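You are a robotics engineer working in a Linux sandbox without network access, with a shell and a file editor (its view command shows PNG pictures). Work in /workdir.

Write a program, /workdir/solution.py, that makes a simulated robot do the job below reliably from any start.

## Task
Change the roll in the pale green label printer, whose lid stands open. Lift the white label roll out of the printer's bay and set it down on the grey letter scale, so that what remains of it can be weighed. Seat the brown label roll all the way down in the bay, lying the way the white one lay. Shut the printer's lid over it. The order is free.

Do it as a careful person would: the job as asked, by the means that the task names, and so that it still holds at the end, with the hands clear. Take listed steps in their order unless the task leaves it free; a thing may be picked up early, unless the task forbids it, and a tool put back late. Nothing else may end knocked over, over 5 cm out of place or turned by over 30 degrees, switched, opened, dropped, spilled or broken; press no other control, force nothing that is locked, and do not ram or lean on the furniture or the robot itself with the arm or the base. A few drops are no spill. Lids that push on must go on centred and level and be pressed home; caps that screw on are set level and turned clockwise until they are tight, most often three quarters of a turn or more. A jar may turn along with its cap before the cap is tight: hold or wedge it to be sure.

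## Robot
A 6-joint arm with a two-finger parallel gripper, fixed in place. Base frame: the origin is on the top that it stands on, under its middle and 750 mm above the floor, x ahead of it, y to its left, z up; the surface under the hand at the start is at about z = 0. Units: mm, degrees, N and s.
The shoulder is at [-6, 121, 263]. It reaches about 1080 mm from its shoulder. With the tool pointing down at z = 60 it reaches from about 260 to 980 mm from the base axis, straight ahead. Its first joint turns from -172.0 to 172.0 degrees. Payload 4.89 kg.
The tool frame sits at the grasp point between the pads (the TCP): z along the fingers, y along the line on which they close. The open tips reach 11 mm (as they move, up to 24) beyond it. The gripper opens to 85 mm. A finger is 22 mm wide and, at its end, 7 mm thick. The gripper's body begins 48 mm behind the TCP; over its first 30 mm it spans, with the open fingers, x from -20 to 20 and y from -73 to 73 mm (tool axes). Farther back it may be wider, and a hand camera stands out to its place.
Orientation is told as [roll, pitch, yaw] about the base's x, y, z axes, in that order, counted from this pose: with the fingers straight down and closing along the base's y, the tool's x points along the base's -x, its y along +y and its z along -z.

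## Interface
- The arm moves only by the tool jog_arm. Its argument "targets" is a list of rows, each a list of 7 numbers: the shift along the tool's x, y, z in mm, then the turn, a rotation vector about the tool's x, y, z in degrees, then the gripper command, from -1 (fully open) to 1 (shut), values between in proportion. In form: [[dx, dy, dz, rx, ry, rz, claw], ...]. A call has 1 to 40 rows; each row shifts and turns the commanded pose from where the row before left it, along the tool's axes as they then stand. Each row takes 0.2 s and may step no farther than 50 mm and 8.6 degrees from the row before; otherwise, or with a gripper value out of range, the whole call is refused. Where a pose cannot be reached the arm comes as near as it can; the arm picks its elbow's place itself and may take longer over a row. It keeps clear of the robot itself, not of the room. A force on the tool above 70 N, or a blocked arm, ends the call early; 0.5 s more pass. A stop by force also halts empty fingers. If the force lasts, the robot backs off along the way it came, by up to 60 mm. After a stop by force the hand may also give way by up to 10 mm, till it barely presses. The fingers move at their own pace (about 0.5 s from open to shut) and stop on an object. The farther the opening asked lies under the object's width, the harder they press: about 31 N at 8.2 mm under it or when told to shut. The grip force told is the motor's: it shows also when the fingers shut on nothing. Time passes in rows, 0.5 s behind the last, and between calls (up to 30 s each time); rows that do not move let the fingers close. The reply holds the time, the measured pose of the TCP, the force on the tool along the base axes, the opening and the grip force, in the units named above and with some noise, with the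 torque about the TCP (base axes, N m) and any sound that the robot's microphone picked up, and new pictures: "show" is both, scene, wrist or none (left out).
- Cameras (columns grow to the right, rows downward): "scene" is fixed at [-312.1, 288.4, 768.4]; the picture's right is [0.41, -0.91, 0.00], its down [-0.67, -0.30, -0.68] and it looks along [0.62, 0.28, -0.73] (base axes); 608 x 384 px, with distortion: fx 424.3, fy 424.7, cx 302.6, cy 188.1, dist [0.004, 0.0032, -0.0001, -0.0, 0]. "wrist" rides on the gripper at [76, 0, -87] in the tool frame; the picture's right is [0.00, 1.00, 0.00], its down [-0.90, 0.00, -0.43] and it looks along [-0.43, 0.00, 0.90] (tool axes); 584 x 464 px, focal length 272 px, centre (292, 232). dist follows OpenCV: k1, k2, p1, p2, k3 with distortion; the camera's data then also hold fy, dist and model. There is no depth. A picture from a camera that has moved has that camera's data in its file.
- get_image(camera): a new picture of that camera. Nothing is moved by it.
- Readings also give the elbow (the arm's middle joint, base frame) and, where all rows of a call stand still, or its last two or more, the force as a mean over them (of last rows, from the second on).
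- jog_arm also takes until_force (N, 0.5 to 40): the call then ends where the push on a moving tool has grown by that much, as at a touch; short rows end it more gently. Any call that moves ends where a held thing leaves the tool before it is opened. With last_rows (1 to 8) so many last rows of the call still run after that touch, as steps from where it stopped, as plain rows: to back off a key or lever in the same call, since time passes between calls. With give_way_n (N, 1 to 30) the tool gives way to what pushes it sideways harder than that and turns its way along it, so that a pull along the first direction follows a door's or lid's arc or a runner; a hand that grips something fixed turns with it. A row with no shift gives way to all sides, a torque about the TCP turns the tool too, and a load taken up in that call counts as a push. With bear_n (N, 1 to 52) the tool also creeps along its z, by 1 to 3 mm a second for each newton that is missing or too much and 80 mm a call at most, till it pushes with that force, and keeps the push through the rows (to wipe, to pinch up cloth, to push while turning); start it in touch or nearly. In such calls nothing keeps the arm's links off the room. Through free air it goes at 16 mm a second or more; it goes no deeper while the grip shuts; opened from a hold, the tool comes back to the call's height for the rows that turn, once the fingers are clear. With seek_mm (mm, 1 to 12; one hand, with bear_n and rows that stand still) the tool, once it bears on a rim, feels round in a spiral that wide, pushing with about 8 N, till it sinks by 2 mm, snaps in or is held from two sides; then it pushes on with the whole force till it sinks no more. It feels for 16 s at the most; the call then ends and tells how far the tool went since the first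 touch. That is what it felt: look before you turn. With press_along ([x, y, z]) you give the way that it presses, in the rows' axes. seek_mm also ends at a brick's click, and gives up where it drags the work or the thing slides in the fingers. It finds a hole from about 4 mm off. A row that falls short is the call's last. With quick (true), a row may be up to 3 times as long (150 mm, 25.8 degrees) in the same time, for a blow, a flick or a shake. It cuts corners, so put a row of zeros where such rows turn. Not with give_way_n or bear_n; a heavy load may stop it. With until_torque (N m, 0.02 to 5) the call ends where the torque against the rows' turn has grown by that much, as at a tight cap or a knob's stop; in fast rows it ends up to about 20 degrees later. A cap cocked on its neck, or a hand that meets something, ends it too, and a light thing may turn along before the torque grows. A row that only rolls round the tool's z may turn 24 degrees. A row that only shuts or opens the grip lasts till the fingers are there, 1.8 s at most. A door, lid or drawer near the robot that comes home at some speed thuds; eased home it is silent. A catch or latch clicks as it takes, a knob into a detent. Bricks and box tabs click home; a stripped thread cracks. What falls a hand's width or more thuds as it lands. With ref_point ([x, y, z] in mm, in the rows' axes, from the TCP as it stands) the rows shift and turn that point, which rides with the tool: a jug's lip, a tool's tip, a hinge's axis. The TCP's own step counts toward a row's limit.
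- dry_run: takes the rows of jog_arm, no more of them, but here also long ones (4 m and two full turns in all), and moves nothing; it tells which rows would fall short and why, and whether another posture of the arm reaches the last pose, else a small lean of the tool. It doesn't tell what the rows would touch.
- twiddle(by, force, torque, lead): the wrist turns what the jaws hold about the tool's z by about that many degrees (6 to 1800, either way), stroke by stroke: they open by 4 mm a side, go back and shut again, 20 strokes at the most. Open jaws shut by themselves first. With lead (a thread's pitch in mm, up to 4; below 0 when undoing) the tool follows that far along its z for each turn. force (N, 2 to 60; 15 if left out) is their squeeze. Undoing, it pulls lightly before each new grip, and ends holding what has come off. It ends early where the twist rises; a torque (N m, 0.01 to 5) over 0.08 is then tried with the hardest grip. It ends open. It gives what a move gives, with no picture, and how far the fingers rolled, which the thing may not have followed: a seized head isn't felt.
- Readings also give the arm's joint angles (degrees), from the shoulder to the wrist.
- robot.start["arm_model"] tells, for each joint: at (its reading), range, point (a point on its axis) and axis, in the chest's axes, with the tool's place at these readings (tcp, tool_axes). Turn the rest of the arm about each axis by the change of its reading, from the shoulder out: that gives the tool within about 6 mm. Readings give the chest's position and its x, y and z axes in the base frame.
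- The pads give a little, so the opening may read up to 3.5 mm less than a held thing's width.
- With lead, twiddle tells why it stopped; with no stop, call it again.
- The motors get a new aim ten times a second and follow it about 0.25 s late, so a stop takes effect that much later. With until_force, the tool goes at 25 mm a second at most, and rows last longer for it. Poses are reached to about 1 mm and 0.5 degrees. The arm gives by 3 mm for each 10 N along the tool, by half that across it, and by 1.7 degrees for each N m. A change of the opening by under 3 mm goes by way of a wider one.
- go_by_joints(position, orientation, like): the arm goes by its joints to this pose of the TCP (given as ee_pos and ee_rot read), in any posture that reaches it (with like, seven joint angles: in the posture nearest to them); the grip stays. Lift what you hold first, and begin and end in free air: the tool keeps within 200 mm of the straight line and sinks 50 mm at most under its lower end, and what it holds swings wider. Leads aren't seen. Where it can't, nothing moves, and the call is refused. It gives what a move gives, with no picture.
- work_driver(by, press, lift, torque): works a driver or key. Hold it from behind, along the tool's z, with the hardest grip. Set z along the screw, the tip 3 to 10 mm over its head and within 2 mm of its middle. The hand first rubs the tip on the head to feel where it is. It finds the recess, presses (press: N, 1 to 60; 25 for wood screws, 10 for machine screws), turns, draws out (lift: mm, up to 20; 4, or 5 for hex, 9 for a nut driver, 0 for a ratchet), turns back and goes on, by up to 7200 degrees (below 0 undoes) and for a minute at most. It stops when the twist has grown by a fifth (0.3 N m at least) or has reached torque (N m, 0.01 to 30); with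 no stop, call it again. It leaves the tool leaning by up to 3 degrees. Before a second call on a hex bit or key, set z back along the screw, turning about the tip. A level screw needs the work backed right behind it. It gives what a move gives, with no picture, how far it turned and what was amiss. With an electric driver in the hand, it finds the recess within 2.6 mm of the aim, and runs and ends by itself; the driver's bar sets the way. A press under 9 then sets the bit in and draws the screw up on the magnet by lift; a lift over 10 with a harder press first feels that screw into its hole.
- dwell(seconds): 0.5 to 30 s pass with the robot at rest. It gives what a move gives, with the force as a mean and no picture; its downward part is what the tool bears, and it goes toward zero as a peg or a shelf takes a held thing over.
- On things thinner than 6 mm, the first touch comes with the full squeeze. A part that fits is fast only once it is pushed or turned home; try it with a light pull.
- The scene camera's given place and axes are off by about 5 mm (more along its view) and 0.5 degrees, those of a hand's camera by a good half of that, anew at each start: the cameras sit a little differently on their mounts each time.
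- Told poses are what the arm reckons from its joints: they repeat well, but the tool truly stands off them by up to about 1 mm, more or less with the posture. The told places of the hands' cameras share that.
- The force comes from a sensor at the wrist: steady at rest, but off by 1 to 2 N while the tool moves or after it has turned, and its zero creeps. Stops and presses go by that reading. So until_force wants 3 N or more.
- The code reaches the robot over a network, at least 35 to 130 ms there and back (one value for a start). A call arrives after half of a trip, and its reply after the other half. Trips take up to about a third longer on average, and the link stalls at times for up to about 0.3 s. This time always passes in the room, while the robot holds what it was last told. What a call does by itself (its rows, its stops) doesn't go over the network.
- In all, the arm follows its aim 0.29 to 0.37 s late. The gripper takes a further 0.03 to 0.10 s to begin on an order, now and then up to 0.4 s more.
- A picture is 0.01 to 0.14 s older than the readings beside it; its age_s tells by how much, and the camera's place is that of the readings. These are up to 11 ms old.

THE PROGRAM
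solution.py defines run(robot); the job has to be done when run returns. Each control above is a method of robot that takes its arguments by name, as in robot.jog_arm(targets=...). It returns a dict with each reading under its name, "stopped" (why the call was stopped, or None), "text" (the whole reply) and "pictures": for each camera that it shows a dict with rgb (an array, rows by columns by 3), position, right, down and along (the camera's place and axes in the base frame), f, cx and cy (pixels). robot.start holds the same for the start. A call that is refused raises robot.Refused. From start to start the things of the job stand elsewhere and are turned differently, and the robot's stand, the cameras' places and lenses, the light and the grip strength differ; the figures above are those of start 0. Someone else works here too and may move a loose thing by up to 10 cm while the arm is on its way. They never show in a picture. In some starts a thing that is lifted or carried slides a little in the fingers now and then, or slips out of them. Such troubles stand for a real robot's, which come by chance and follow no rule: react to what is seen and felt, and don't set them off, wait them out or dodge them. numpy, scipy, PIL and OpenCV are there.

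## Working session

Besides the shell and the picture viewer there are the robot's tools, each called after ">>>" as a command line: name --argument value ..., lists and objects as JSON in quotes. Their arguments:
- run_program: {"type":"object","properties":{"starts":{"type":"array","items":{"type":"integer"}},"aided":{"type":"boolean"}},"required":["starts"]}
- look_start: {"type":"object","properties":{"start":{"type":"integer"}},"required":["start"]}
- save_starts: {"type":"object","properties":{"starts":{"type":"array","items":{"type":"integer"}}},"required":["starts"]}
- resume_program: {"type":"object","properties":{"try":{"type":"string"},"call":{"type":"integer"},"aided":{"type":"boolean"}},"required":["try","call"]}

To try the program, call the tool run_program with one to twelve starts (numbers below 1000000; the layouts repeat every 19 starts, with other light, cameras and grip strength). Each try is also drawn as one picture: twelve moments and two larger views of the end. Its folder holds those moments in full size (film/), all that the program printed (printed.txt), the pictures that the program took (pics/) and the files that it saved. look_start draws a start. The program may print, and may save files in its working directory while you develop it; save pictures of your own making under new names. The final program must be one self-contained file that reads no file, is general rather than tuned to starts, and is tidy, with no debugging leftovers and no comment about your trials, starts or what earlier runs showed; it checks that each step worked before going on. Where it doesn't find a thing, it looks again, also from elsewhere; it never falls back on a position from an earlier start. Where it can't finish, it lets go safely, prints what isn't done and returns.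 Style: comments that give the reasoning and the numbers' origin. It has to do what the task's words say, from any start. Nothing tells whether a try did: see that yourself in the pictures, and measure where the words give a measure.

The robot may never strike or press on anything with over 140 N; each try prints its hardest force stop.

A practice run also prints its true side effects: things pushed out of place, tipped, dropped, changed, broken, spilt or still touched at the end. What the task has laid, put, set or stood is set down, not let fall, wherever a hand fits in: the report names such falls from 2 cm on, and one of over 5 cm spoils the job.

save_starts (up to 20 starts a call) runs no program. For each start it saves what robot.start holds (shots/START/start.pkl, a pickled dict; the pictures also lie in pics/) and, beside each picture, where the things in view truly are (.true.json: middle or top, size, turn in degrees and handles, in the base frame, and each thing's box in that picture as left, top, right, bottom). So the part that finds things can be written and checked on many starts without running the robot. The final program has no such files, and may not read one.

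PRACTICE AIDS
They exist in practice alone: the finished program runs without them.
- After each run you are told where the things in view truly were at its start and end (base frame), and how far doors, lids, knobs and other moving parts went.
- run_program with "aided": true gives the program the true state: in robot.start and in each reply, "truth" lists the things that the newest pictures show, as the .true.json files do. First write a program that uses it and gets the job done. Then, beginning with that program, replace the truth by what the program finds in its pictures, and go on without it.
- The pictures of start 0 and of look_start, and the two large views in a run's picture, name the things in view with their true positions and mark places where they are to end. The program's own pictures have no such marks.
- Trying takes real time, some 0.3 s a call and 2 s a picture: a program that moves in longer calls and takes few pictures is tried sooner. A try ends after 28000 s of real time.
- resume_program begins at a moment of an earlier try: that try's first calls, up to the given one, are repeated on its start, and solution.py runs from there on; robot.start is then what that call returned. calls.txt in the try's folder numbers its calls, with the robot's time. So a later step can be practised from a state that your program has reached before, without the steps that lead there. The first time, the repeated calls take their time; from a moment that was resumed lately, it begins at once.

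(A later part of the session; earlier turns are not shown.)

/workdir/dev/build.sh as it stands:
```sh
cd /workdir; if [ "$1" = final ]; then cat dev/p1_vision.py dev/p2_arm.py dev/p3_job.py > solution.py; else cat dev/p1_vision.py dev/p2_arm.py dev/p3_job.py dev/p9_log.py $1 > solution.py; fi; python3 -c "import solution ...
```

```bash
cd /workdir && cat dev/p2_arm.py
```

```text
# --------------------------------------------------------------------- the arm
class Trouble(Exception):
    """A step did not work out; it may be tried again."""


class Missing(Trouble):
    """Trying again would not help."""


class Slipped(Trouble):
    def __init__(self, kind):
        super().__init__(f"the {kind.name} slipped out of the fingers")
        self.kind = kind


FINGERS_DOWN = np.diag([-1.0, 1.0, -1.0, 1.0])
FULL_OPENING = 85.0
# Row lengths; a row lasts 0.2 s. The arm stops 0.3 s late and gives 0.3 mm per
# newton, so a touch overshoots by about 6 N at CREEP and 15 N at WARY.
BRISK, STEADY, WARY, CREEP = 40.0, 14.0, 3.0, 1.2
ROW_TURN = 8.0
TOUCH = 5.0                     # well over the 2 N that the moving sensor errs by


def hand_pose(position, heading, lean=0.0):
    """The camera trails the fingers and looks along `heading`; `lean` swings the
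    fingertips that way. The fingers always close along a level line."""
    return frame(position, yaw=heading, pitch=-lean) @ FINGERS_DOWN


def heading_of(pose):
    return np.degrees(np.arctan2(-pose[0, 1], pose[1, 1]))


def tilt_of(pose):
    return np.degrees(np.arccos(np.clip(-pose[2, 2], -1, 1)))


def backed_off(pose, distance):
    return pose @ frame((0, 0, -distance))


def at_height(pose, height):
    """The pose drawn back along the fingers, which never needs more reach."""
    return backed_off(pose, (height - pose[2, 3]) / -pose[2, 2])


def difference(start, end):
    """Shift and rotation vector from one pose to another, in the first one's axes."""
    step = np.linalg.inv(start) @ end
    return step[:3, 3], Rotation.from_matrix(step[:3, :3]).as_rotvec(degrees=True)


def stepped(pose, shift, turn):
    step = frame(shift)
    step[:3, :3] = Rotation.from_rotvec(turn, degrees=True).as_matrix()
    return pose @ step


class Arm:
    """Moves the hand to poses in the base frame and watches the grip."""

    WRIST_OFFSET = 127.0        # the hand rides this far left of the first joint's plane

    def __init__(self, robot):
        self.robot = robot
        self.reply = robot.start
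        self.hub = np.array(robot.start["arm_model"]["point"][0][:2])
        self.aim = self.pose    # rows count from the commanded pose, not the measured one
        self.claw = -1.0
        self.held = None        # the kind of roll between the fingers
        self.held_width = 0.0

    @property
    def pose(self):
        roll, pitch, yaw = self.reply["ee_rot"]
        return frame(self.reply["ee_pos"], yaw, pitch, roll) @ FINGERS_DOWN

    @property
    def opening(self):
        return self.reply["width"]

    def polar(self, point):
        x, y = np.asarray(point)[:2] - self.hub
        return np.hypot(x, y), np.degrees(np.arctan2(y, x))

    def from_polar(self, radius, bearing, height):
        return place(frame((*self.hub, height), yaw=bearing), (radius, 0, 0))

    def first_and_last_joint(self, pose):
        radius, bearing = self.polar(pose[:3, 3])
        first = bearing - np.degrees(np.arcsin(min(self.WRIST_OFFSET / radius, 1.0)))
        return first, wrap(first - heading_of(pose))

    def turning(self, start, end):
        """The swing about the vertical and the tip that lead from one pose to
        another. The swing goes the way round that keeps the last joint off its ends."""
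        first, last = np.subtract(self.first_and_last_joint(end), self.first_and_last_joint(start))
        swing = wrap(first) - last
        return swing, difference(start, frame(yaw=-swing) @ end)[1]

    def line(self, start, end, step, turn_step=ROW_TURN, via=()):
        """Evenly spaced poses from start to end, both included."""
        swing, tip = self.turning(start, end)
        corners = np.array([start[:3, 3], *via, end[:3, 3]])
        gone = np.r_[0, np.cumsum(np.linalg.norm(np.diff(corners, axis=0), axis=1))]
        count = np.ceil(max(gone[-1] / step, (abs(swing) + np.linalg.norm(tip)) / turn_step, 1))
        poses = []
        for share in np.arange(count + 1) / count:
            pose = frame(yaw=swing * share) @ stepped(start, (0, 0, 0), tip * share)
            pose[:3, 3] = [np.interp(share * gone[-1], gone, values) for values in corners.T]
            poses.append(pose)
        return poses

    def path(self, targets, step, turn_step=ROW_TURN):
        poses = [self.aim]
        for end in targets:
            poses += self.line(poses[-1], end, step, turn_step)[1:]
        return poses

    def rows(self, poses):
        return [np.concatenate([*difference(a, b), [self.claw]]).tolist() for a, b in zip(poses, poses[1:])]

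    def reaches(self, *targets):
        try:
            reply = self.robot.dry_run(targets=self.rows(self.path(targets, 200, 45)))
        except self.robot.Refused:
            return False
        return "would fall short" not in reply["text"]

    def _jog(self, poses, **options):
        try:
            self.reply = self.robot.jog_arm(targets=self.rows(poses), **options)
        except self.robot.Refused as refusal:
            raise Trouble(f"a move was refused: {refusal}") from refusal
        # Poses are reached to about 1 mm, so a reading only trims the reckoned
        # aim; after a stop the aim is where the tool is.
        shift, turn = difference(poses[-1], self.pose)
        arrived = not self.reply["stopped"] and np.linalg.norm(shift) < 6 and np.linalg.norm(turn) < 3
        trust = 0.35 if arrived and np.linalg.norm(shift) < 1.5 else 1.0
        self.aim = stepped(poses[-1], trust * shift, trust * turn)
        # A held thing may read 3.5 under its width.
        if self.held and (self.opening < self.held_width - 6 or "left the tool" in (self.reply["stopped"] or "")):
            lost, self.held = self.held, None
            raise Slipped(lost)
        return arrived

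    def move(self, *targets, step=BRISK):
        poses = self.path(targets, step)
        for first in range(0, len(poses) - 1, 40):
            if not self._jog(poses[first:first + 41]):
                raise Trouble(f"a move fell short: {self.reply['stopped'] or 'out of reach'}")

    def feel(self, *targets, step, force=TOUCH):
        """Move until something is touched; tells whether something was."""
        poses = self.path(targets, step)
        return not all(self._jog(poses[first:first + 41], until_force=force)
                       for first in range(0, len(poses) - 1, 40))

    def rest(self, rows=1, **options):
        self._jog([self.aim] * (rows + 1), **options)

    def set_opening(self, opening):
        self.held = None
        self.claw = 1 - 2 * opening / FULL_OPENING
        self.rest(3)            # the fingers may begin up to 0.5 s late

    def take_hold(self, kind, width):
        self.set_opening(width - 12)            # 8.2 under gives the full squeeze
        if abs(self.opening - width) > 4:
            raise Trouble(f"the fingers did not close squarely on the {kind.name}")
        self.held, self.held_width = kind, width


# ----------------------------------------------------------- keeping off things
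def filled(parts):
    """Points along every line between two corners of each convex part."""
    shares = np.linspace(0, 1, 9)[:, None]
    return np.vstack([a + shares * (b - a) for part in parts for a, b in itertools.combinations(part, 2)])


# Halfway between the roll's width (52) and the opening at which the fingers'
# backs brush the bay's walls (65).
WORK_OPENING = 58.5

HAND_BODY = np.array([(42 * np.cos(a), 42 * np.sin(a), z)
                      for a in np.radians(np.arange(0, 360, 45)) for z in (-70, -170)])
HAND_CAMERA = CAMERA_IN_TOOL + box((-28, 28), (-24, 24), (-35, 15))
HAND_POINTS = filled([*finger_parts(WORK_OPENING), HAND_BODY, HAND_CAMERA])
ROLL_POINTS = np.vstack([ROLL_SHAPE * (1, share, 1) for share in (0, 0.5, 1)] + [AXLE_SHAPE])
# Deck with keys, two side walls and the back wall, round a bay of 78 by 90.
PRINTER_BLOCKS = [((-104, -52, 0), (-39, 52, 72)), ((-39, 45, 0), (46, 52, 70)),
                  ((-39, -52, 0), (46, -45, 70)), ((39, -52, 0), (46, 52, 70))]
LID_BLOCKS = [((-LID_LENGTH, -52, -3), (0, 52, 3)), ((-LID_TAB_END, -18, 0), (-78, 18, 10))]
MARGIN = 12.0
TALL = 85.0                     # taken as the height of small desk things that are not flat


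class Chart:
    """A map of the desk round the job, from overhead views: where it is bare, and
    where things stand up. These give themselves away by hiding, in one view, a
    patch of desk that another view shows."""

    CELL = 3.0

    def __init__(self, views, printer, scale, roll):
        self.printer = printer
        places = np.array([printer[:2], scale[:2], roll[:2]])
        self.origin, end = places.min(axis=0) - 200, places.max(axis=0) + 200
        xs, ys = (np.arange(low, high, self.CELL) for low, high in zip(self.origin, end))
        # Halfway up the flat things, their rims shift least between views.
        self.points = np.dstack(np.broadcast_arrays(xs, ys[:, None], SCALE_TOP / 2))

        bare, covered = np.zeros(self.points.shape[:2], bool), []
        for view in views:
            view.hide([*printer_parts(printer), *scale_parts(scale), place(roll_frame(roll), 1.15 * ROLL_SHAPE)])
            pixels = view.project(self.points)
            plain, light = sample(colourless(view), pixels), sample(view.light, pixels) / view.desk_light
            bare |= view.shows(pixels) & (plain > 0.5) & (light < 1.5)
            covered.append(view.shows(pixels) & (light > np.where(plain > 0, 2.5, 1.0)))
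        # Flat things hide strips under 12 wide.
        hidden = np.any([ndimage.binary_opening(cover & bare, np.ones((5, 5))) for cover in covered], axis=0)
        self.to_tall = self.distance_to(np.any(covered, axis=0) & ~bare & (self.distance_to(hidden) < 45))

        # Crossing a cell costs more the less bare desk a roll would find there,
        # and steeply more where it would fall on something tall or on the tare key.
        on_scale, by_printer = relative(scale, self.points), relative(printer, self.points)
        bare |= (abs(on_scale - PAN_MIDDLE)[..., :2] < PAN_HALF).all(axis=2)
        to_printer = self.distance_to((abs(by_printer[..., 1]) < PRINTER_SIDE)
                                      & (by_printer[..., 0] > PRINTER_FRONT) & (by_printer[..., 0] < LID_BACK))
        to_key = np.linalg.norm((on_scale - TARE_KEY)[..., :2], axis=2)
        self.cost = (1 + 3 * ndimage.uniform_filter(1.0 - bare, round(AXLE_LENGTH / self.CELL))
                     + 20 * ramp(np.minimum(self.to_tall, to_printer), 80, 30) ** 2 + 20 * ramp(to_key, 60, 25) ** 2)

    def distance_to(self, mask):
        return ndimage.distance_transform_edt(~mask) * self.CELL if mask.any() else np.full(mask.shape, 1e3)

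    def distance_from(self, point):
        return np.linalg.norm(self.points[..., :2] - point[:2], axis=2)

    def roomy_spot(self, near):
        return self.points.reshape(-1, 3)[np.argmin(100 * self.cost + self.distance_from(near))]

    def way(self, start, goal):
        """The cheapest way between two points, smoothed."""
        cells, width = np.arange(self.cost.size).reshape(self.cost.shape)[1:-1, 1:-1].ravel(), self.cost.shape[1]
        here, there = np.tile(cells, 4), np.concatenate([cells + step for step in (1, width, width - 1, width + 1)])
        toll = np.repeat(np.sqrt([1, 1, 2, 2]), len(cells)) * (self.cost.flat[here] + self.cost.flat[there])
        _, onward = dijkstra(sparse.csr_matrix((toll, (here, there)), (self.cost.size,) * 2), directed=False,
                             indices=np.argmin(self.distance_from(goal)), return_predecessors=True)
        way = [np.argmin(self.distance_from(start))]
        while onward[way[-1]] >= 0:
            way.append(onward[way[-1]])
        return ndimage.gaussian_filter1d(self.points.reshape(-1, 3)[way], 3, axis=0, mode="nearest")

    def crowding(self, points, poses):
        """How far the points, carried through the poses, come inside a margin
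        round each obstacle, squared and summed. Zero means well clear."""
        swept = np.vstack([place(pose, points) for pose in poses])
        beside = sample(self.to_tall, (swept[:, :2] - self.origin) / self.CELL)
        gaps = [np.maximum(beside, swept[:, 2] - TALL).min()]
        for holder, blocks in ((standing_frame, PRINTER_BLOCKS), (lid_frame, LID_BLOCKS)):
            local = place(np.linalg.inv(holder(self.printer)), swept)
            gaps += [np.maximum(low - local, local - high).max(axis=1).min() for low, high in blocks]
        return sum(max(MARGIN - gap, 0.0) ** 2 for gap in gaps)
```

```bash
cd /workdir && cat dev/p3_job.py
```

```text
# --------------------------------------------------------------------- the job
TRAVEL_HEIGHT = 230.0           # of the empty hand: well over the open lid (175)
LOOKOUT_RADIUS, LOOKOUT_HEIGHT = 500.0, 340.0   # drawn in and high, clear of tall things
MOVED_BY = 130.0                # someone may shift a thing by 100, and a first sighting errs by 30

# From the roll's middle back to the TCP. By the ends, the tips stop 1.5 over the
# prongs of the forks and cover 14 of the roll; across, they pass its middle by 8.
END_GRIP = PRONG_TOP - SEAT_HEIGHT + 1.5 + tip_reach(ROLL_WIDTH)
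CROSS_GRIP = tip_reach(2 * ROLL_RADIUS) - 8
# A carried roll clears the scale even if it has slid to the very tips.
LOW_CARRY = SCALE_TOP + 14 + ROLL_RADIUS
# Rolls pass in and out over the strip of deck between bay and keys: a roll
# that fell on a thin side wall would tip endways into the bay.
STRIP = -52.0
BESIDE_PRINTER = 115.0

TRIES = 8                       # for each step; a slip is bad luck and counts a quarter

Grip = namedtuple("Grip", "across flip lean")


class Job:
    def __init__(self, robot):
        self.robot = robot
        self.arm = Arm(robot)
        self.mount = None       # the hand camera's correction, once it is measured
        self.known = {}         # the latest state of each thing, by name
        self.overhead = []      # the views from above since the last survey began
        self.chart = None
        self.in_hand = None     # the held roll's pose in the tool frame
        self.bad_grips = []

    @property
    def printer(self):
        return self.known[PRINTER.name]

    @property
    def scale(self):
        return self.known[SCALE.name]

    @property
    def held_at(self):
        return (self.arm.aim @ self.in_hand)[:3, 3]

    def in_bay(self, point):
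        return bool((abs(relative(self.printer, point[:3])[:2]) < (39, 45)).all())

    def over_printer(self, point):
        x, y, _ = relative(self.printer, point[:3])
        return PRINTER_FRONT < x < PRINTER_BACK and abs(y) < PRINTER_SIDE

    def by_printer(self, position, turn=0.0, lean=0.0):
        return standing_frame(self.printer) @ hand_pose(position, turn, lean)

    # ---- getting about with an empty hand
    def route(self, target):
        """Up, across and down."""
        ends = [at_height(pose, TRAVEL_HEIGHT) for pose in (self.arm.aim, target)
                if pose[2, 3] < TRAVEL_HEIGHT - 5]
        return [*ends, target]

    def travel(self, target):
        self.arm.move(*self.route(target))

    def gaze(self, point, height, farthest, steepest):
        """A pose with the camera nearly over the point, or leant towards it if it is
        too far. The point then shows in the picture's upper half, clear of the fingers."""
        radius, bearing = self.arm.polar(point)
        stand = np.clip(radius - 45, 250, farthest - CAMERA_IN_TOOL[0])
        lean = np.clip(np.degrees(np.arctan2(radius - stand, height + 50)) - 10, 0, steepest)
        return hand_pose(self.arm.from_polar(stand + CAMERA_IN_TOOL[0], bearing, height), bearing, lean)

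    # ---- looking
    def look(self):
        self.arm.rest(show="wrist")     # at rest, so the picture's age does no harm
        fingers = [place(self.arm.pose, part) for part in finger_parts(self.arm.opening)]
        return View(self.arm.reply["pictures"]["wrist"], self.mount, fingers)

    def look_down_on(self, point, aside=0.0):
        # The arm reaches 880 at this height with the fingers down.
        self.travel(self.gaze(point, TRAVEL_HEIGHT, 855, 35) @ frame((0, aside, 0)))
        if self.arm.opening < FULL_OPENING - 3:
            self.arm.set_opening(FULL_OPENING)
        self.overhead.append(self.look())
        return self.overhead[-1]

    def look_out_at(self, point):
        self.travel(self.gaze(point, LOOKOUT_HEIGHT, LOOKOUT_RADIUS, 25))
        return self.look()

    def scene(self):
        return View(self.robot.get_image(camera="scene")["pictures"]["scene"])

    def measure(self, views, kind, *guesses):
        """The thing's exact state if it lies close to one of the guesses, else None."""
        fits = [fit_outline(views, kind, guess, kind.spread) for guess in guesses]
        for state, support in sorted(fits, key=lambda fit: -fit.support):
            if (support >= kind.least_support and kind.heights[0] < state[2] < kind.heights[1]
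                    and (kind.marks or has_colour(views, kind, state[None, :3]).all())):
                self.known[kind.name] = state
                return state
        return None

    def confirm(self, views, kind):
        state = self.measure(views, kind, self.known[kind.name])
        if state is None:
            raise Trouble(f"the {kind.name} does not show where it was")
        return state

    def recognise(self, view, kind, near):
        like = self.known.get(kind.name)
        guesses = [state for _, state in sightings(view, kind, like) if np.hypot(*(state - near)[:2]) < MOVED_BY]
        return self.measure([view], kind, near, *guesses[:3])

    def inspect(self, kind, near):
        """Look for the thing near a state. A roll takes two views, as one leaves
        its height and slope in doubt."""
        if kind.marks:
            return self.recognise(self.look_down_on(near), kind, near)
        views = [self.look_down_on(near, aside) for aside in (-45, 45)]
        return self.measure(views, kind, near, *roll_guesses(views, kind, near, MOVED_BY))

    def surely_open_above(self, point):
        near = [(self.arm.hub, LOOKOUT_RADIUS), (self.known.get(PRINTER.name), 400),
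                (self.known.get(SCALE.name), 170)]
        return any(middle is not None and np.hypot(*(point[:2] - middle[:2])) < radius
                   for middle, radius in near)

    def wide_views(self):
        """The latest view from above and the fixed camera's, then the hand's from a fan
        of lookouts; after each, the fixed camera's again, as the arm may have been in its way."""
        yield from self.overhead[-1:]
        yield self.scene()
        _, middle = self.arm.polar(self.known.get(PRINTER.name, self.arm.hub + (1, 0)))
        for swing in (0, 40, -40, 80, -80):
            yield self.look_out_at(self.arm.from_polar(520, np.clip(middle + swing, -125, 125), 0))
            yield self.scene()

    def find(self, kind):
        """Look where the thing last was, then everywhere, checking each sighting from close by."""
        if kind.name in self.known and self.inspect(kind, self.known[kind.name]) is not None:
            return self.known[kind.name]
        checked = []
        for view in self.wide_views():
            for score, state in sightings(view, kind)[:3]:
                if sum(np.hypot(*(state - other)[:2]) < 40 for other in checked) > 1:
                    continue
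                checked.append(state)
                if not self.surely_open_above(state) and not (kind.marks and score > 0.88):
                    # A patch on something tall seems to lie on the desk behind it.
                    # Go there only if a second viewpoint puts it in the same place.
                    again = sightings(self.look_out_at(state), kind)
                    if not any(np.hypot(*(state - other)[:2]) < 45 for _, other in again):
                        continue
                if self.inspect(kind, state) is not None:
                    return self.known[kind.name]
        raise Missing(f"the {kind.name} is nowhere to be seen")

    def survey(self, kind, holder):
        """Find a roll and the thing that is to take it, and chart the desk between them."""
        self.overhead = []
        goal, roll = self.find(holder), self.find(kind)
        close_views = self.overhead[-2:]
        self.look_down_on((goal + roll) / 2)
        self.chart = Chart([copy.deepcopy(view) for view in self.overhead], self.printer, self.scale, roll)
        return close_views

    def look_at_held_roll(self):
        """Measure the held roll, which may have slid between the pads, and the printer."""
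        view, tool, kind = self.look(), self.arm.pose, self.arm.held
        fits = [fit_outline([view], kind, [*place(tool, (x, 0, END_GRIP + z)), heading_of(tool), 0], (6, 6, 6, 1, 1))
                for x, z in ((0, 0), (0, 8), (-8, 0), (8, 0))]
        state, support = max(fits, key=lambda fit: fit.support)
        if support < 0.5:
            raise Trouble(f"the {kind.name} does not show between the fingers")
        self.in_hand = frame(place(np.linalg.inv(tool), state[:3]) * (1, 0, 1)) @ FINGERS_DOWN
        view.hide([place(roll_frame(state), 1.1 * ROLL_SHAPE)])
        self.confirm([view], PRINTER)

    # ---- handling rolls
    def grip_pose(self, roll, grip):
        if grip.across:
            return backed_off(hand_pose(roll[:3], roll[3] + 90 + grip.flip, grip.lean), CROSS_GRIP)
        state = roll.copy()
        if abs(state[4]) < 4:                   # a slope this small is the fit's noise
            state[4] = 0.0
        if self.in_bay(roll):                   # share the room between roll and walls
            off_middle = np.clip(relative(self.printer, roll[:3])[1], -4, 4)
            state[:3] -= standing_frame(self.printer)[:3, 1] * off_middle / 2
        return roll_frame(state) @ backed_off(hand_pose((0, 0, 0), grip.flip, grip.lean), END_GRIP)

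    def choose_grip(self, roll):
        """The hand may face either way and lean. Take the most upright grip that is
        within reach and keeps off things; across only if the ends cannot be had."""
        def cost(grip):
            pose = self.grip_pose(roll, grip)
            levelled = frame(yaw=roll[3]) @ np.linalg.inv(roll_frame(roll)) @ pose
            crowding = self.chart.crowding(HAND_POINTS, [backed_off(pose, back) for back in range(0, 160, 15)])
            failures = sum(np.linalg.norm(difference(pose, bad)) < 12 for bad in self.bad_grips)
            swing, _ = self.arm.turning(pose, self.by_printer((0, 0, 0)))
            # A gap of 2 to an obstacle weighs as much as changing grips.
            return (crowding + 100 * grip.across + 60 * failures + abs(swing) / 10
                    + (tilt_of(pose) ** 2 + tilt_of(levelled) ** 2) / 40)

        # The lower end of a steep roll is too near the ground.
        manners = (True,) if abs(roll[4]) > 35 else (False, True)
        for grip in sorted(map(Grip._make, itertools.product(manners, (0, 180), range(-40, 41, 10))), key=cost):
            if self.arm.reaches(*self.route(self.grip_pose(roll, grip))):
                return grip
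        raise Trouble("a roll lies out of reach")

    def pick(self, kind, grip, close_views):
        # From 70 back the tips are still over the roll and the bay's rim.
        self.travel(backed_off(self.grip_pose(self.known[kind.name], grip), 70))
        self.arm.set_opening(WORK_OPENING)
        view, before = self.look(), self.known[kind.name]
        if np.linalg.norm((self.confirm([view], kind) - before)[:3]) > 8:
            raise Trouble(f"the {kind.name} has moved")
        self.known[kind.name] = before
        roll = self.confirm([*close_views, view], kind)
        pose = self.grip_pose(roll, grip)
        self.bad_grips.append(pose)             # till it has proved good
        self.arm.move(backed_off(pose, 50), step=STEADY)
        if self.arm.feel(pose, step=WARY):
            if difference(self.arm.pose, pose)[0][2] > 4:
                raise Trouble(f"the fingers met something on their way to the {kind.name}")
            self.arm.move(backed_off(self.arm.aim, 2))      # the tips reach farther as they close
        self.arm.take_hold(kind, 2 * ROLL_RADIUS if grip.across else ROLL_WIDTH)
        self.bad_grips.pop()
        self.in_hand = np.linalg.inv(self.arm.aim) @ roll_frame(roll)
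        self.arm.move(shifted(self.arm.aim, (0, 0, 14)), step=2 * WARY)     # gently out of the forks

    def fetch(self, kind, holder):
        """End up holding the roll by its ends. One that lies awkwardly is first
        taken across and laid flat in the open."""
        for _ in range(3):
            close_views = self.survey(kind, holder)
            grip = self.choose_grip(self.known[kind.name])
            self.pick(kind, grip, close_views)
            if not grip.across:
                return
            self.put_aside()
        raise Trouble(f"the {kind.name} cannot be had by its ends")

    def holding(self, attitude, middle):
        """The hand turned like `attitude`, with the held roll's middle at a point."""
        return shifted(attitude, middle - (attitude @ self.in_hand)[:3, 3])

    def carry(self, attitude, *way):
        """Take the held roll through the points while the hand turns to the
        attitude, as low as roll and hand can pass."""
        start, *via, end = [np.array([*point[:2], LOW_CARRY]) for point in (self.held_at, *way)]
        ends = [shifted(pose, point - pose[:3, 3]) for pose, point in ((self.arm.aim, start), (attitude, end))]
        poses = [self.holding(pose, pose[:3, 3]) for pose in self.arm.line(*ends, 9.0, 6.0, via)]
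        points = np.vstack([HAND_POINTS, place(self.in_hand, ROLL_POINTS)])
        needs = [next(lift for lift in itertools.count(0, 5)
                      if not self.chart.crowding(points, [shifted(pose, (0, 0, lift))])) for pose in poses]
        needs[0] = max(needs[0], self.held_at[2] - LOW_CARRY)
        # It rises and sinks by no more than it goes on.
        lifts = [max(need - 9.0 * abs(there - here) for there, need in enumerate(needs))
                 for here in range(len(poses))]
        self.arm.move(*[shifted(pose, (0, 0, lift)) for pose, lift in zip(poses, lifts)], step=STEADY)

    def carry_to(self, attitude, goal):
        if self.over_printer(self.held_at):
            x, y, _ = relative(self.printer, self.held_at)
            x = STRIP if self.in_bay(self.held_at) else x
            side = np.copysign(BESIDE_PRINTER, relative(self.printer, goal)[1])
            self.carry(self.arm.aim, *place(standing_frame(self.printer), [(x, y, 0), (x, side, 0)]))
        self.carry(attitude, *self.chart.way(self.held_at, goal), goal)

    def let_go(self):
        self.arm.set_opening(WORK_OPENING)
        self.arm.move(backed_off(self.arm.aim, 25), step=2 * WARY)

    def set_down(self, ground):
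        """Lower the held roll till it is felt to rest, and only then let go."""
        def at(gap):
            return self.holding(self.arm.aim, np.array([*self.held_at[:2], ground + ROLL_RADIUS + gap]))

        if not (self.arm.feel(at(8), step=WARY) or self.arm.feel(at(-10), step=CREEP)):
            raise Trouble(f"the {self.arm.held.name} met nothing to rest on")
        self.known[self.arm.held.name] = np.array([*self.held_at, heading_of(self.arm.aim @ self.in_hand), 0])
        self.let_go()

    def put_aside(self):
        """Lay the held roll flat on the nearest roomy spot."""
        spot, yaw = self.chart.roomy_spot(self.held_at), heading_of(self.arm.aim @ self.in_hand)
        poses = [frame((*spot[:2], ROLL_RADIUS), yaw + turn) @ np.linalg.inv(self.in_hand)
                 for turn in (0, 45, -45, 90, -90, 135, -135)]
        for pose in sorted(poses, key=lambda pose: self.chart.crowding(HAND_POINTS, [pose])):
            if self.arm.reaches(shifted(pose, (0, 0, 80)), pose):
                self.carry_to(pose, spot)
                self.set_down(0.0)
                return
        raise Trouble("there is no room within reach to lay the roll down")

    # ---- the steps
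    def take_bearings(self):
        """The forks leave 1.5 of play and the told camera pose errs by twice that.
        Views of the printer from several sides and heights give the camera's true mount."""
        self.find(PRINTER)
        stations = [((-20, 0, 250), 75, 15), ((-20, 0, 250), -75, 15), ((20, 0, 250), 0, 0), ((0, 0, 155), 0, 0)]
        views, states = [], []
        for station in stations:
            if self.arm.reaches(self.by_printer(*station)):
                self.arm.move(self.by_printer(*station))
                views.append(self.look())
                states.append(self.recognise(views[-1], PRINTER, self.printer))
                if states[-1] is None:
                    raise Trouble("the printer does not show where it was")
        if len(views) < 3:
            raise Trouble("the printer is out of reach")
        fit, mount = fit_mount(views, states)
        if fit.support < 0.8:
            raise Trouble("the views of the printer do not agree")
        self.known[PRINTER.name], self.mount, self.overhead = fit.state, mount, []
        self.find(SCALE)
        self.known[WHITE_ROLL.name] = np.array([*self.printer[:2], SEAT_HEIGHT, self.printer[3], 0])

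    def place_on_pan(self):
        """The hand's attitude and the roll's place on the pan. For a far scale the
        hand leans outwards about the axle, and stops a little short of the middle."""
        radius, bearing = self.arm.polar(place(standing_frame(self.scale), PAN_MIDDLE))
        for lean, short in ((0, 0), (10, 0), (20, 0), (27, 10), (33, 20), (40, 25), (45, 30)):
            attitude = hand_pose((0, 0, 0), bearing, lean)
            # With 20 of reach to spare, the elbow stays bent.
            spare = self.arm.from_polar(radius - short + 20, bearing, SCALE_TOP + ROLL_RADIUS)
            if self.arm.reaches(*self.route(self.holding(attitude, spare))):
                return attitude, self.arm.from_polar(radius - short, bearing, SCALE_TOP)
        raise Missing("the scale is out of reach")

    def white_roll_on_pan(self):
        scale, roll = self.find(SCALE), self.find(WHITE_ROLL)
        x, y, z = relative(scale, roll[:3]) - PAN_MIDDLE
        return max(abs(x), abs(y)) < PAN_HALF - ROLL_RADIUS and abs(z - ROLL_RADIUS) < 7

    def weigh_white_roll(self):
        self.fetch(WHITE_ROLL, SCALE)
        self.carry_to(*self.place_on_pan())
        self.set_down(SCALE_TOP)
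        if not self.white_roll_on_pan():
            raise Trouble("the white roll does not lie on the pan")

    def lower_into_forks(self, nudge):
        """Tells whether the axle went into the slots; on the prongs it stops 10 to 12 higher."""
        def with_axle_at(height):
            return self.holding(self.by_printer((0, 0, 0)), place(standing_frame(self.printer), (nudge, 0, height)))

        clear = PRONG_TOP + AXLE_RADIUS + 8
        self.look_at_held_roll()
        self.arm.move(with_axle_at(max(self.held_at[2] - 10, clear)), step=WARY)
        if not self.arm.feel(with_axle_at(clear), step=WARY):
            self.arm.feel(with_axle_at(SEAT_HEIGHT - 6), step=CREEP)
        if relative(self.printer, self.held_at)[2] < PRONG_TOP - 2:
            return True
        self.arm.move(shifted(self.arm.aim, (0, 0, 20)), step=2 * WARY)
        return False

    def seat_brown_roll(self):
        if self.in_bay(self.known[WHITE_ROLL.name]):
            raise Missing("the white roll is still in the bay")
        self.fetch(BROWN_ROLL, PRINTER)
        if not self.over_printer(self.held_at):
            side = np.copysign(BESIDE_PRINTER, relative(self.printer, self.held_at)[1])
            gate = self.by_printer((STRIP, side, 0))
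            self.carry_to(gate, gate[:3, 3])
        way = [(0, 0, 0)] if self.in_bay(self.held_at) else [(STRIP, 0, 0), (0, 0, 0)]
        self.carry(self.by_printer((0, 0, 0)), *place(standing_frame(self.printer), way))
        # Each nudge moves on by about the slots' play.
        if not any(self.lower_into_forks(nudge) for nudge in (0, 0, 1.5, -1.5, 3, -3)):
            raise Trouble("the brown roll's axle did not enter the forks")
        self.known[BROWN_ROLL.name] = np.array([*self.held_at, self.printer[3], 0])
        self.let_go()
        printer, roll = self.find(PRINTER), self.find(BROWN_ROLL)
        # Beside a fork, an axle end lies 12 off: 6 at the middle, and 10 degrees askew.
        off = [*relative(printer, roll[:3]) - (0, 0, SEAT_HEIGHT), wrap(roll[3] - printer[3], 180), roll[4]]
        if (np.abs(off) > (4, 7, 5, 5, 5)).any():
            raise Trouble("the brown roll does not lie down in the forks")

    def shut_lid(self):
        """The hinge holds the lid at any angle, so it is pushed all the way: by
        the two fingertips, one on each side of the tab, 70 from the hinge."""
        def pushing(angle):
            contact = place(frame(HINGE, pitch=angle), (-70, 0, LID_HALF_THICKNESS))
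            # The fingers' front edges touch, 11 ahead of their middle.
            return self.by_printer(contact + (11, 0, tip_reach(WORK_OPENING)))

        angle = self.find(PRINTER)[4]
        self.arm.set_opening(WORK_OPENING)
        behind = shifted(pushing(angle), standing_frame(self.printer)[:3, 0] * 20)
        self.travel(shifted(behind, (0, 0, 40)))
        arc = [pushing(a) for a in np.arange(angle, 8, -8)]
        if self.arm.feel(behind, *arc, pushing(8), step=5, force=12):
            raise Trouble("the lid did not swing freely")
        self.arm.feel(pushing(-6), step=CREEP / 2, force=8)     # eased home
        gap = self.arm.pose[2, 3] - pushing(0)[2, 3]
        self.printer[4] = np.degrees(gap / 70)
        if self.find(PRINTER)[4] > 3 or gap > 4:
            raise Trouble("the lid is not shut")

    def check_scale(self):
        """A roll can roll off, or be moved, while the rest is done."""
        if not self.white_roll_on_pan():
            self.weigh_white_roll()

    def withdraw(self):
        self.arm.move(at_height(self.arm.aim, max(TRAVEL_HEIGHT, self.arm.aim[2, 3])))

    def attempt(self, step):
        """Run a step, each time with the hand empty and clear, until it has
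        worked; tells whether it did."""
        tries = 0.0
        while tries < TRIES:
            try:
                if self.arm.held:
                    self.put_aside()
                elif self.arm.opening < WORK_OPENING - 3:
                    self.let_go()
                self.withdraw()
                step()
                return True
            except Trouble as trouble:
                print(trouble)
                if isinstance(trouble, Slipped):
                    self.known[trouble.kind.name] = np.array([*self.held_at[:2], ROLL_RADIUS, 0, 0])
                tries += {Slipped: 0.25, Missing: TRIES}.get(type(trouble), 1)
        return False


def run(robot):
    job = Job(robot)
    weighed = seated = shut = False
    if job.attempt(job.take_bearings):
        weighed = job.attempt(job.weigh_white_roll)
        seated = job.attempt(job.seat_brown_roll)
        shut = seated and job.attempt(job.shut_lid)
        weighed = weighed and job.attempt(job.check_scale)
    job.attempt(job.withdraw)
    for done, what in ((weighed, "white roll on the scale"), (seated, "brown roll seated"), (shut, "lid shut")):
        print(f"{'done' if done else 'NOT done'}: {what}")
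```

```bash
cd /workdir && cat dev/p9_log.py dev/lv.py dev/mont.py; ls; ls runs | tail -3
```

```text
# ===== development logging (not part of the final program)
import pickle as _pk, traceback as _tb, sys as _sys, builtins as _b
_run, _measure, _fm, _cg, _lh, _carry = run, Job.measure, fit_mount, Job.choose_grip, Job.look_at_held_roll, Job.carry
_fit = fit_outline
_L = {'n': 0}
def _log(*a):
    if 'f' in _L: _b.print(*a, file=_L['f'], flush=True)
def print(*a):
    _b.print(*a); _log('PRINT', *a)
_TN = {'printer': 'label printer lid', 'scale': 'letter scale pan', 'brown roll': 'kraft label roll', 'white roll': 'white label roll'}
_vi = View.__init__
def _vinit(self, picture, mount=None, hand=()):
    _vi(self, picture, mount, hand); _L['n'] += 1; self.id = _L['n']; self.truth = _L.get('truth')
    p = dict(picture); p['rgb'] = cv2.imencode('.png', p['rgb'])[1]
    _L['views'][self.id] = (p, mount, hand, self.truth, _L['last'])
View.__init__ = _vinit
def fit_outline(views, kind, guess, spread):
    f = _fit(views, kind, guess, spread)
    _L['fits'].append(('', [v.id for v in views], kind.name, np.array(guess, float), f.state.copy(), np.array([f.support])))
    return f
def _truth(kind):
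    t = [x for x in (_L.get('truth') or []) if x['name'] == _TN[kind.name]]
    return [t[0].get(q) for q in ('pivot' if kind is PRINTER else 'centre', 'top', 'yaw', 'foot_top_z', 'now') if q in t[0]] if t else ''
def _m(self, views, kind, *guesses):
    n = len(_L['fits']); r = _measure(self, views, kind, *guesses); fs = _L['fits'][n:]; f = max(fs, key=lambda f: f[5][0])
    who = '<'.join(x.name for x in _tb.extract_stack()[-2:-5:-1])
    _log('  FIT', who, f[1], kind.name, 'NONE' if r is None else 'ok', np.round(f[4] if r is None else r, 1).tolist(), 'sup', [round(float(g[5][0]), 2) for g in fs[:5]], round(f[5][0], 2), _truth(kind))
    return r
Job.measure = _m
def fit_mount(views, states):
    r = _fm(views, states); _log('  MOUNT', np.round(r[0].state, 2), round(r[0].support, 2), np.round(r[1], 2), _truth(PRINTER)); return r
def _c(self, roll):
    g = _cg(self, roll); _log('  GRIP', g, 'rel', np.round(relative(self.printer, roll[:3]), 1), round(wrap(roll[3] - self.printer[3], 180), 1), round(roll[4], 1))
    _L['charts'].append(([v.id for v in self.overhead], self.printer.copy(), self.scale.copy(), roll.copy())); return g
Job.choose_grip = _c
def _h(self):
    try: _lh(self)
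    finally: _log('  HELD', np.round(self.in_hand[:3, 3], 1), np.round(self.held_at, 1), _truth(BROWN_ROLL))
Job.look_at_held_roll = _h
_ji = Job.__init__
def _jinit(self, robot): _ji(self, robot); _L['job'] = self
Job.__init__ = _jinit
class _Robot:
    def __init__(s, r): s.r = r; s.start = r.start; s.Refused = r.Refused; s.n = 0
    def __getattr__(s, name):
        def call(**k):
            o = getattr(s.r, name)(**k); s.n += 1
            if o.get('pictures'): _L['truth'] = o.get('truth')
            if 'ee_pos' in o:
                _L['last'] = {q: o[q] for q in ('ee_pos', 'ee_rot', 'width')}
                who = '<'.join([x.name for x in _tb.extract_stack()[-3::-1] if x.name[0] not in '<_'][:3])
                j = _L['job']; rel = np.round(relative(j.printer, o['ee_pos'])).astype(int).tolist() if j.known else o['ee_pos']
                _log(s.n, who, 't', o['time_s'], rel, o['ee_rot'], 'F', o['ft_force'], 'w', o['width'], o['finger_force'], o.get('heard', ''), (o['stopped'] or '')[:50])
            elif name == 'dry_run' and 'short' in o['text']: _log(s.n, 'dry', o['text'][:90])
            return o
        return call
def run(robot):
    _L.update(f=open('log.txt', 'w'), views={}, fits=[], charts=[], n=0, last=None)
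    try: _run(_Robot(robot))
    finally: _pk.dump((_L['views'], _L['fits'], _L['charts']), open('views.pkl', 'wb'))
import sys,pickle,os; os.environ['OMP_NUM_THREADS']='1'; sys.path.insert(0,'/workdir/dev')
exec(''.join(open(f'/workdir/dev/{n}.py').read() for n in ('p1_vision','p2_arm')))
from PIL import Image
def load(run):
    V,F=pickle.load(open(f'/workdir/runs/{run}/views.pkl','rb'))[:2]
    def view(i):
        p,m,h,t,last=V[i]; p=dict(p); p['rgb']=cv2.imdecode(p['rgb'],-1); v=View(p,m,h); v.truth=t; v.last=last; v.id=i; return v
    view.ids=list(V)
    return view,F
def draw(im,v,k,st,col,txt='',s=1):
    for p in k.parts(st):
        h=cv2.convexHull(((v.project(p)+.5)*s*16-8).astype(np.int32)); cv2.polylines(im,[h],True,col,1,cv2.LINE_AA,4)
    cv2.putText(im,txt,tuple(int(x) for x in h[0,0]//16),0,.4,col)
def tile(ims,cols,out='/tmp/v.png',scale=1):
    h=max(i.shape[0] for i in ims); w=max(i.shape[1] for i in ims); rows=-(-len(ims)//cols)
    o=np.zeros((rows*h,cols*w,3),np.uint8)
    for n,i in enumerate(ims): o[n//cols*h:n//cols*h+i.shape[0], n%cols*w:n%cols*w+i.shape[1]]=i
    Image.fromarray(cv2.resize(o,None,fx=scale,fy=scale,interpolation=cv2.INTER_AREA if scale<1 else cv2.INTER_CUBIC)).save(out)
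KINDS={k.name:k for k in (PRINTER,SCALE,BROWN_ROLL,WHITE_ROLL)}
if __name__=='__main__':
    ims=[]
    for a in sys.argv[3:]:
        run,ids=a.split(':'); view,F=load(run)
        for i in map(int,ids.split(',')):
            v=view(i); im=v.rgb.astype(np.uint8)
            for name in KINDS:
                fs=[f for f in F if i in f[1] and f[2]==name]
                if fs: f=max(fs,key=lambda f:f[5].min()); draw(im,v,KINDS[name],f[4],(255,0,0),'%.2f'%f[5].min())
            cv2.putText(im,str(i),(5,15),0,.5,(255,255,0)); ims.append(im)
    tile(ims,int(sys.argv[1]),scale=float(sys.argv[2]))
import sys
from PIL import Image
# usage: mont.py out cols scale files...
out,cols,sc=sys.argv[1],int(sys.argv[2]),float(sys.argv[3]); fs=sys.argv[4:]
ims=[]
for f in fs:
    if ':' in f:
        f,b=f.split(':'); im=Image.open(f).convert('RGB').crop([int(x) for x in b.split(',')])
    else: im=Image.open(f).convert('RGB')
    ims.append(im.resize((int(im.width*sc),int(im.height*sc)),Image.LANCZOS))
w=max(i.width for i in ims);h=max(i.height for i in ims)
M=Image.new('RGB',(w*cols,h*((len(ims)+cols-1)//cols)))
for k,i in enumerate(ims): M.paste(i,((k%cols)*w,(k//cols)*h))
M.save(out)
dev
pics
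runs
shots
solution.py
start0
015_start7
016_start7
017_start0
```

```bash
cd /workdir && bash dev/build.sh && echo ok
```

```text
ok
```

>>> run_program --starts '[0]' --aided true

```text
start 0: the program ran to its end; ended at 427 s after 235 calls; force stops 0; side effects: none; picture: runs/018_start0/film.png
truly, at the start (base frame, mm): white label roll middle [69.0, 650.0, 34.0], turned -90.0 degrees; letter scale pan top [383.0, 880.0, 18.0], turned -90.0 degrees; kraft label roll middle [12.0, 422.0, 24.0], turned -108.0 degrees; roll bay top [69.0, 650.0, 8.0], turned -90.0 degrees; label printer lid middle [127.0, 650.0, 117.0], turned to 105.0 degrees (shut 0.0, open 105.0); acrylic organiser middle [555.0, 446.0, 75.0], turned -90.0 degrees; highlighter cap middle [409.0, 293.0, 6.0], turned -90.0 degrees; empty wrapper middle [462.0, 422.0, 1.0], its own corners [[436.0, 467.0, 0.0], [459.0, 370.0, 1.0], [488.0, 377.0, 1.0], [465.0, 474.0, 1.0]], 100% lying open; highlighter cap middle [393.0, 294.0, 6.0], turned -90.0 degrees; metal feather bookmark middle [346.0, 276.0, 16.0], turned -90.0 degrees; lined lace paper middle [521.0, 296.0, 1.0], its own corners [[440.0, 340.0, 1.0], [431.0, 273.0, 1.0], [603.0, 251.0, 1.0], [611.0, 319.0, 1.0]], 100% lying open; star stencil middle [659.0, 236.0, 91.0], turned -90.0 degrees; pencil case flap middle [607.0, 277.0, 38.0], turned to -0.0 degrees (shut 0.0, open 110.0); striped lace paper middle [522.0, 290.0, 0.0], its own corners [[427.0, 355.0, 0.0], [436.0, 212.0, 0.0], [618.0, 224.0, 0.0], [609.0, 367.0, 0.0]], 100% lying open; stylus pen middle [425.0, 244.0, 6.0], turned -90.0 degrees; highlighter middle [409.0, 239.0, 6.0], turned -90.0 degrees
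truly, at the end (base frame, mm): white label roll middle [380.0, 872.0, 42.0], turned -20.0 degrees; letter scale pan top [383.0, 880.0, 18.0], turned -90.0 degrees; label printer lid middle [70.0, 650.0, 73.0], turned to -0.0 degrees (shut 0.0, open 105.0); letter scale tare button middle [279.0, 825.0, 19.0], slid to -0.0 (shut 0.0, open 2.0); rubber stamp middle [200.0, 840.0, 39.0], turned -90.0 degrees; letter scale middle [365.0, 880.0, 9.0], turned -90.0 degrees; ink pad middle [400.0, 732.0, 8.0], turned -90.0 degrees; stapler arm middle [205.0, 989.0, 41.0], turned to -0.0 degrees (shut 0.0, open 9.0); stapler middle [205.0, 990.0, 16.0], turned -84.0 degrees; label printer plug middle [240.0, 620.0, 22.0], turned -90.0 degrees; label printer cord middle [173.0, 648.0, 34.0]; ink pad middle [400.0, 616.0, 8.0], turned -90.0 degrees; glue stick middle [535.0, 620.0, 49.0], turned -90.0 degrees; trinket dish middle [670.0, 785.0, 162.0], turned -90.0 degrees; tape dispenser middle [310.0, 515.0, 36.0], turned -4.0 degrees; timer middle [670.0, 890.0, 167.0], turned -90.0 degrees
truly, parts that move: label printer lid turns from 0 (shut) to 105 (open) degrees: 105 at the start, -0 to 105 on the way, -0 at the end; pencil case flap turns from 0 (shut) to 110 (open) degrees: -0 at the start, -0 to -0 on the way, -0 at the end; printer power key slides from 0 (shut) to 2 (open) mm: -0 at the start, -0 to -0 on the way, -0 at the end; print key slides from 0 (shut) to 2 (open) mm: -0 at the start, -0 to -0 on the way, -0 at the end; letter scale tare button slides from 0 (shut) to 2 (open) mm: -0 at the start, -0 to -0 on the way, -0 at the end; stapler arm turns from 0 (shut) to 9 (open) degrees: -0 at the start, -0 to -0 on the way, -0 at the end; tapes drawer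 slides from 0 (shut) to 110 (open) mm: 0 at the start, 0 to 0 on the way, 0 at the end; dial turns from 0 (shut) to 355 (open) degrees: 0 at the start, 0 to 0 on the way, 0 at the end
the white roll slipped out of the fingers
the white roll slipped out of the fingers
the white roll slipped out of the fingers
the white roll slipped out of the fingers
the brown roll slipped out of the fingers
the brown roll does not show where it was
done: white roll on the scale
done: brown roll seated
done: lid shut
```

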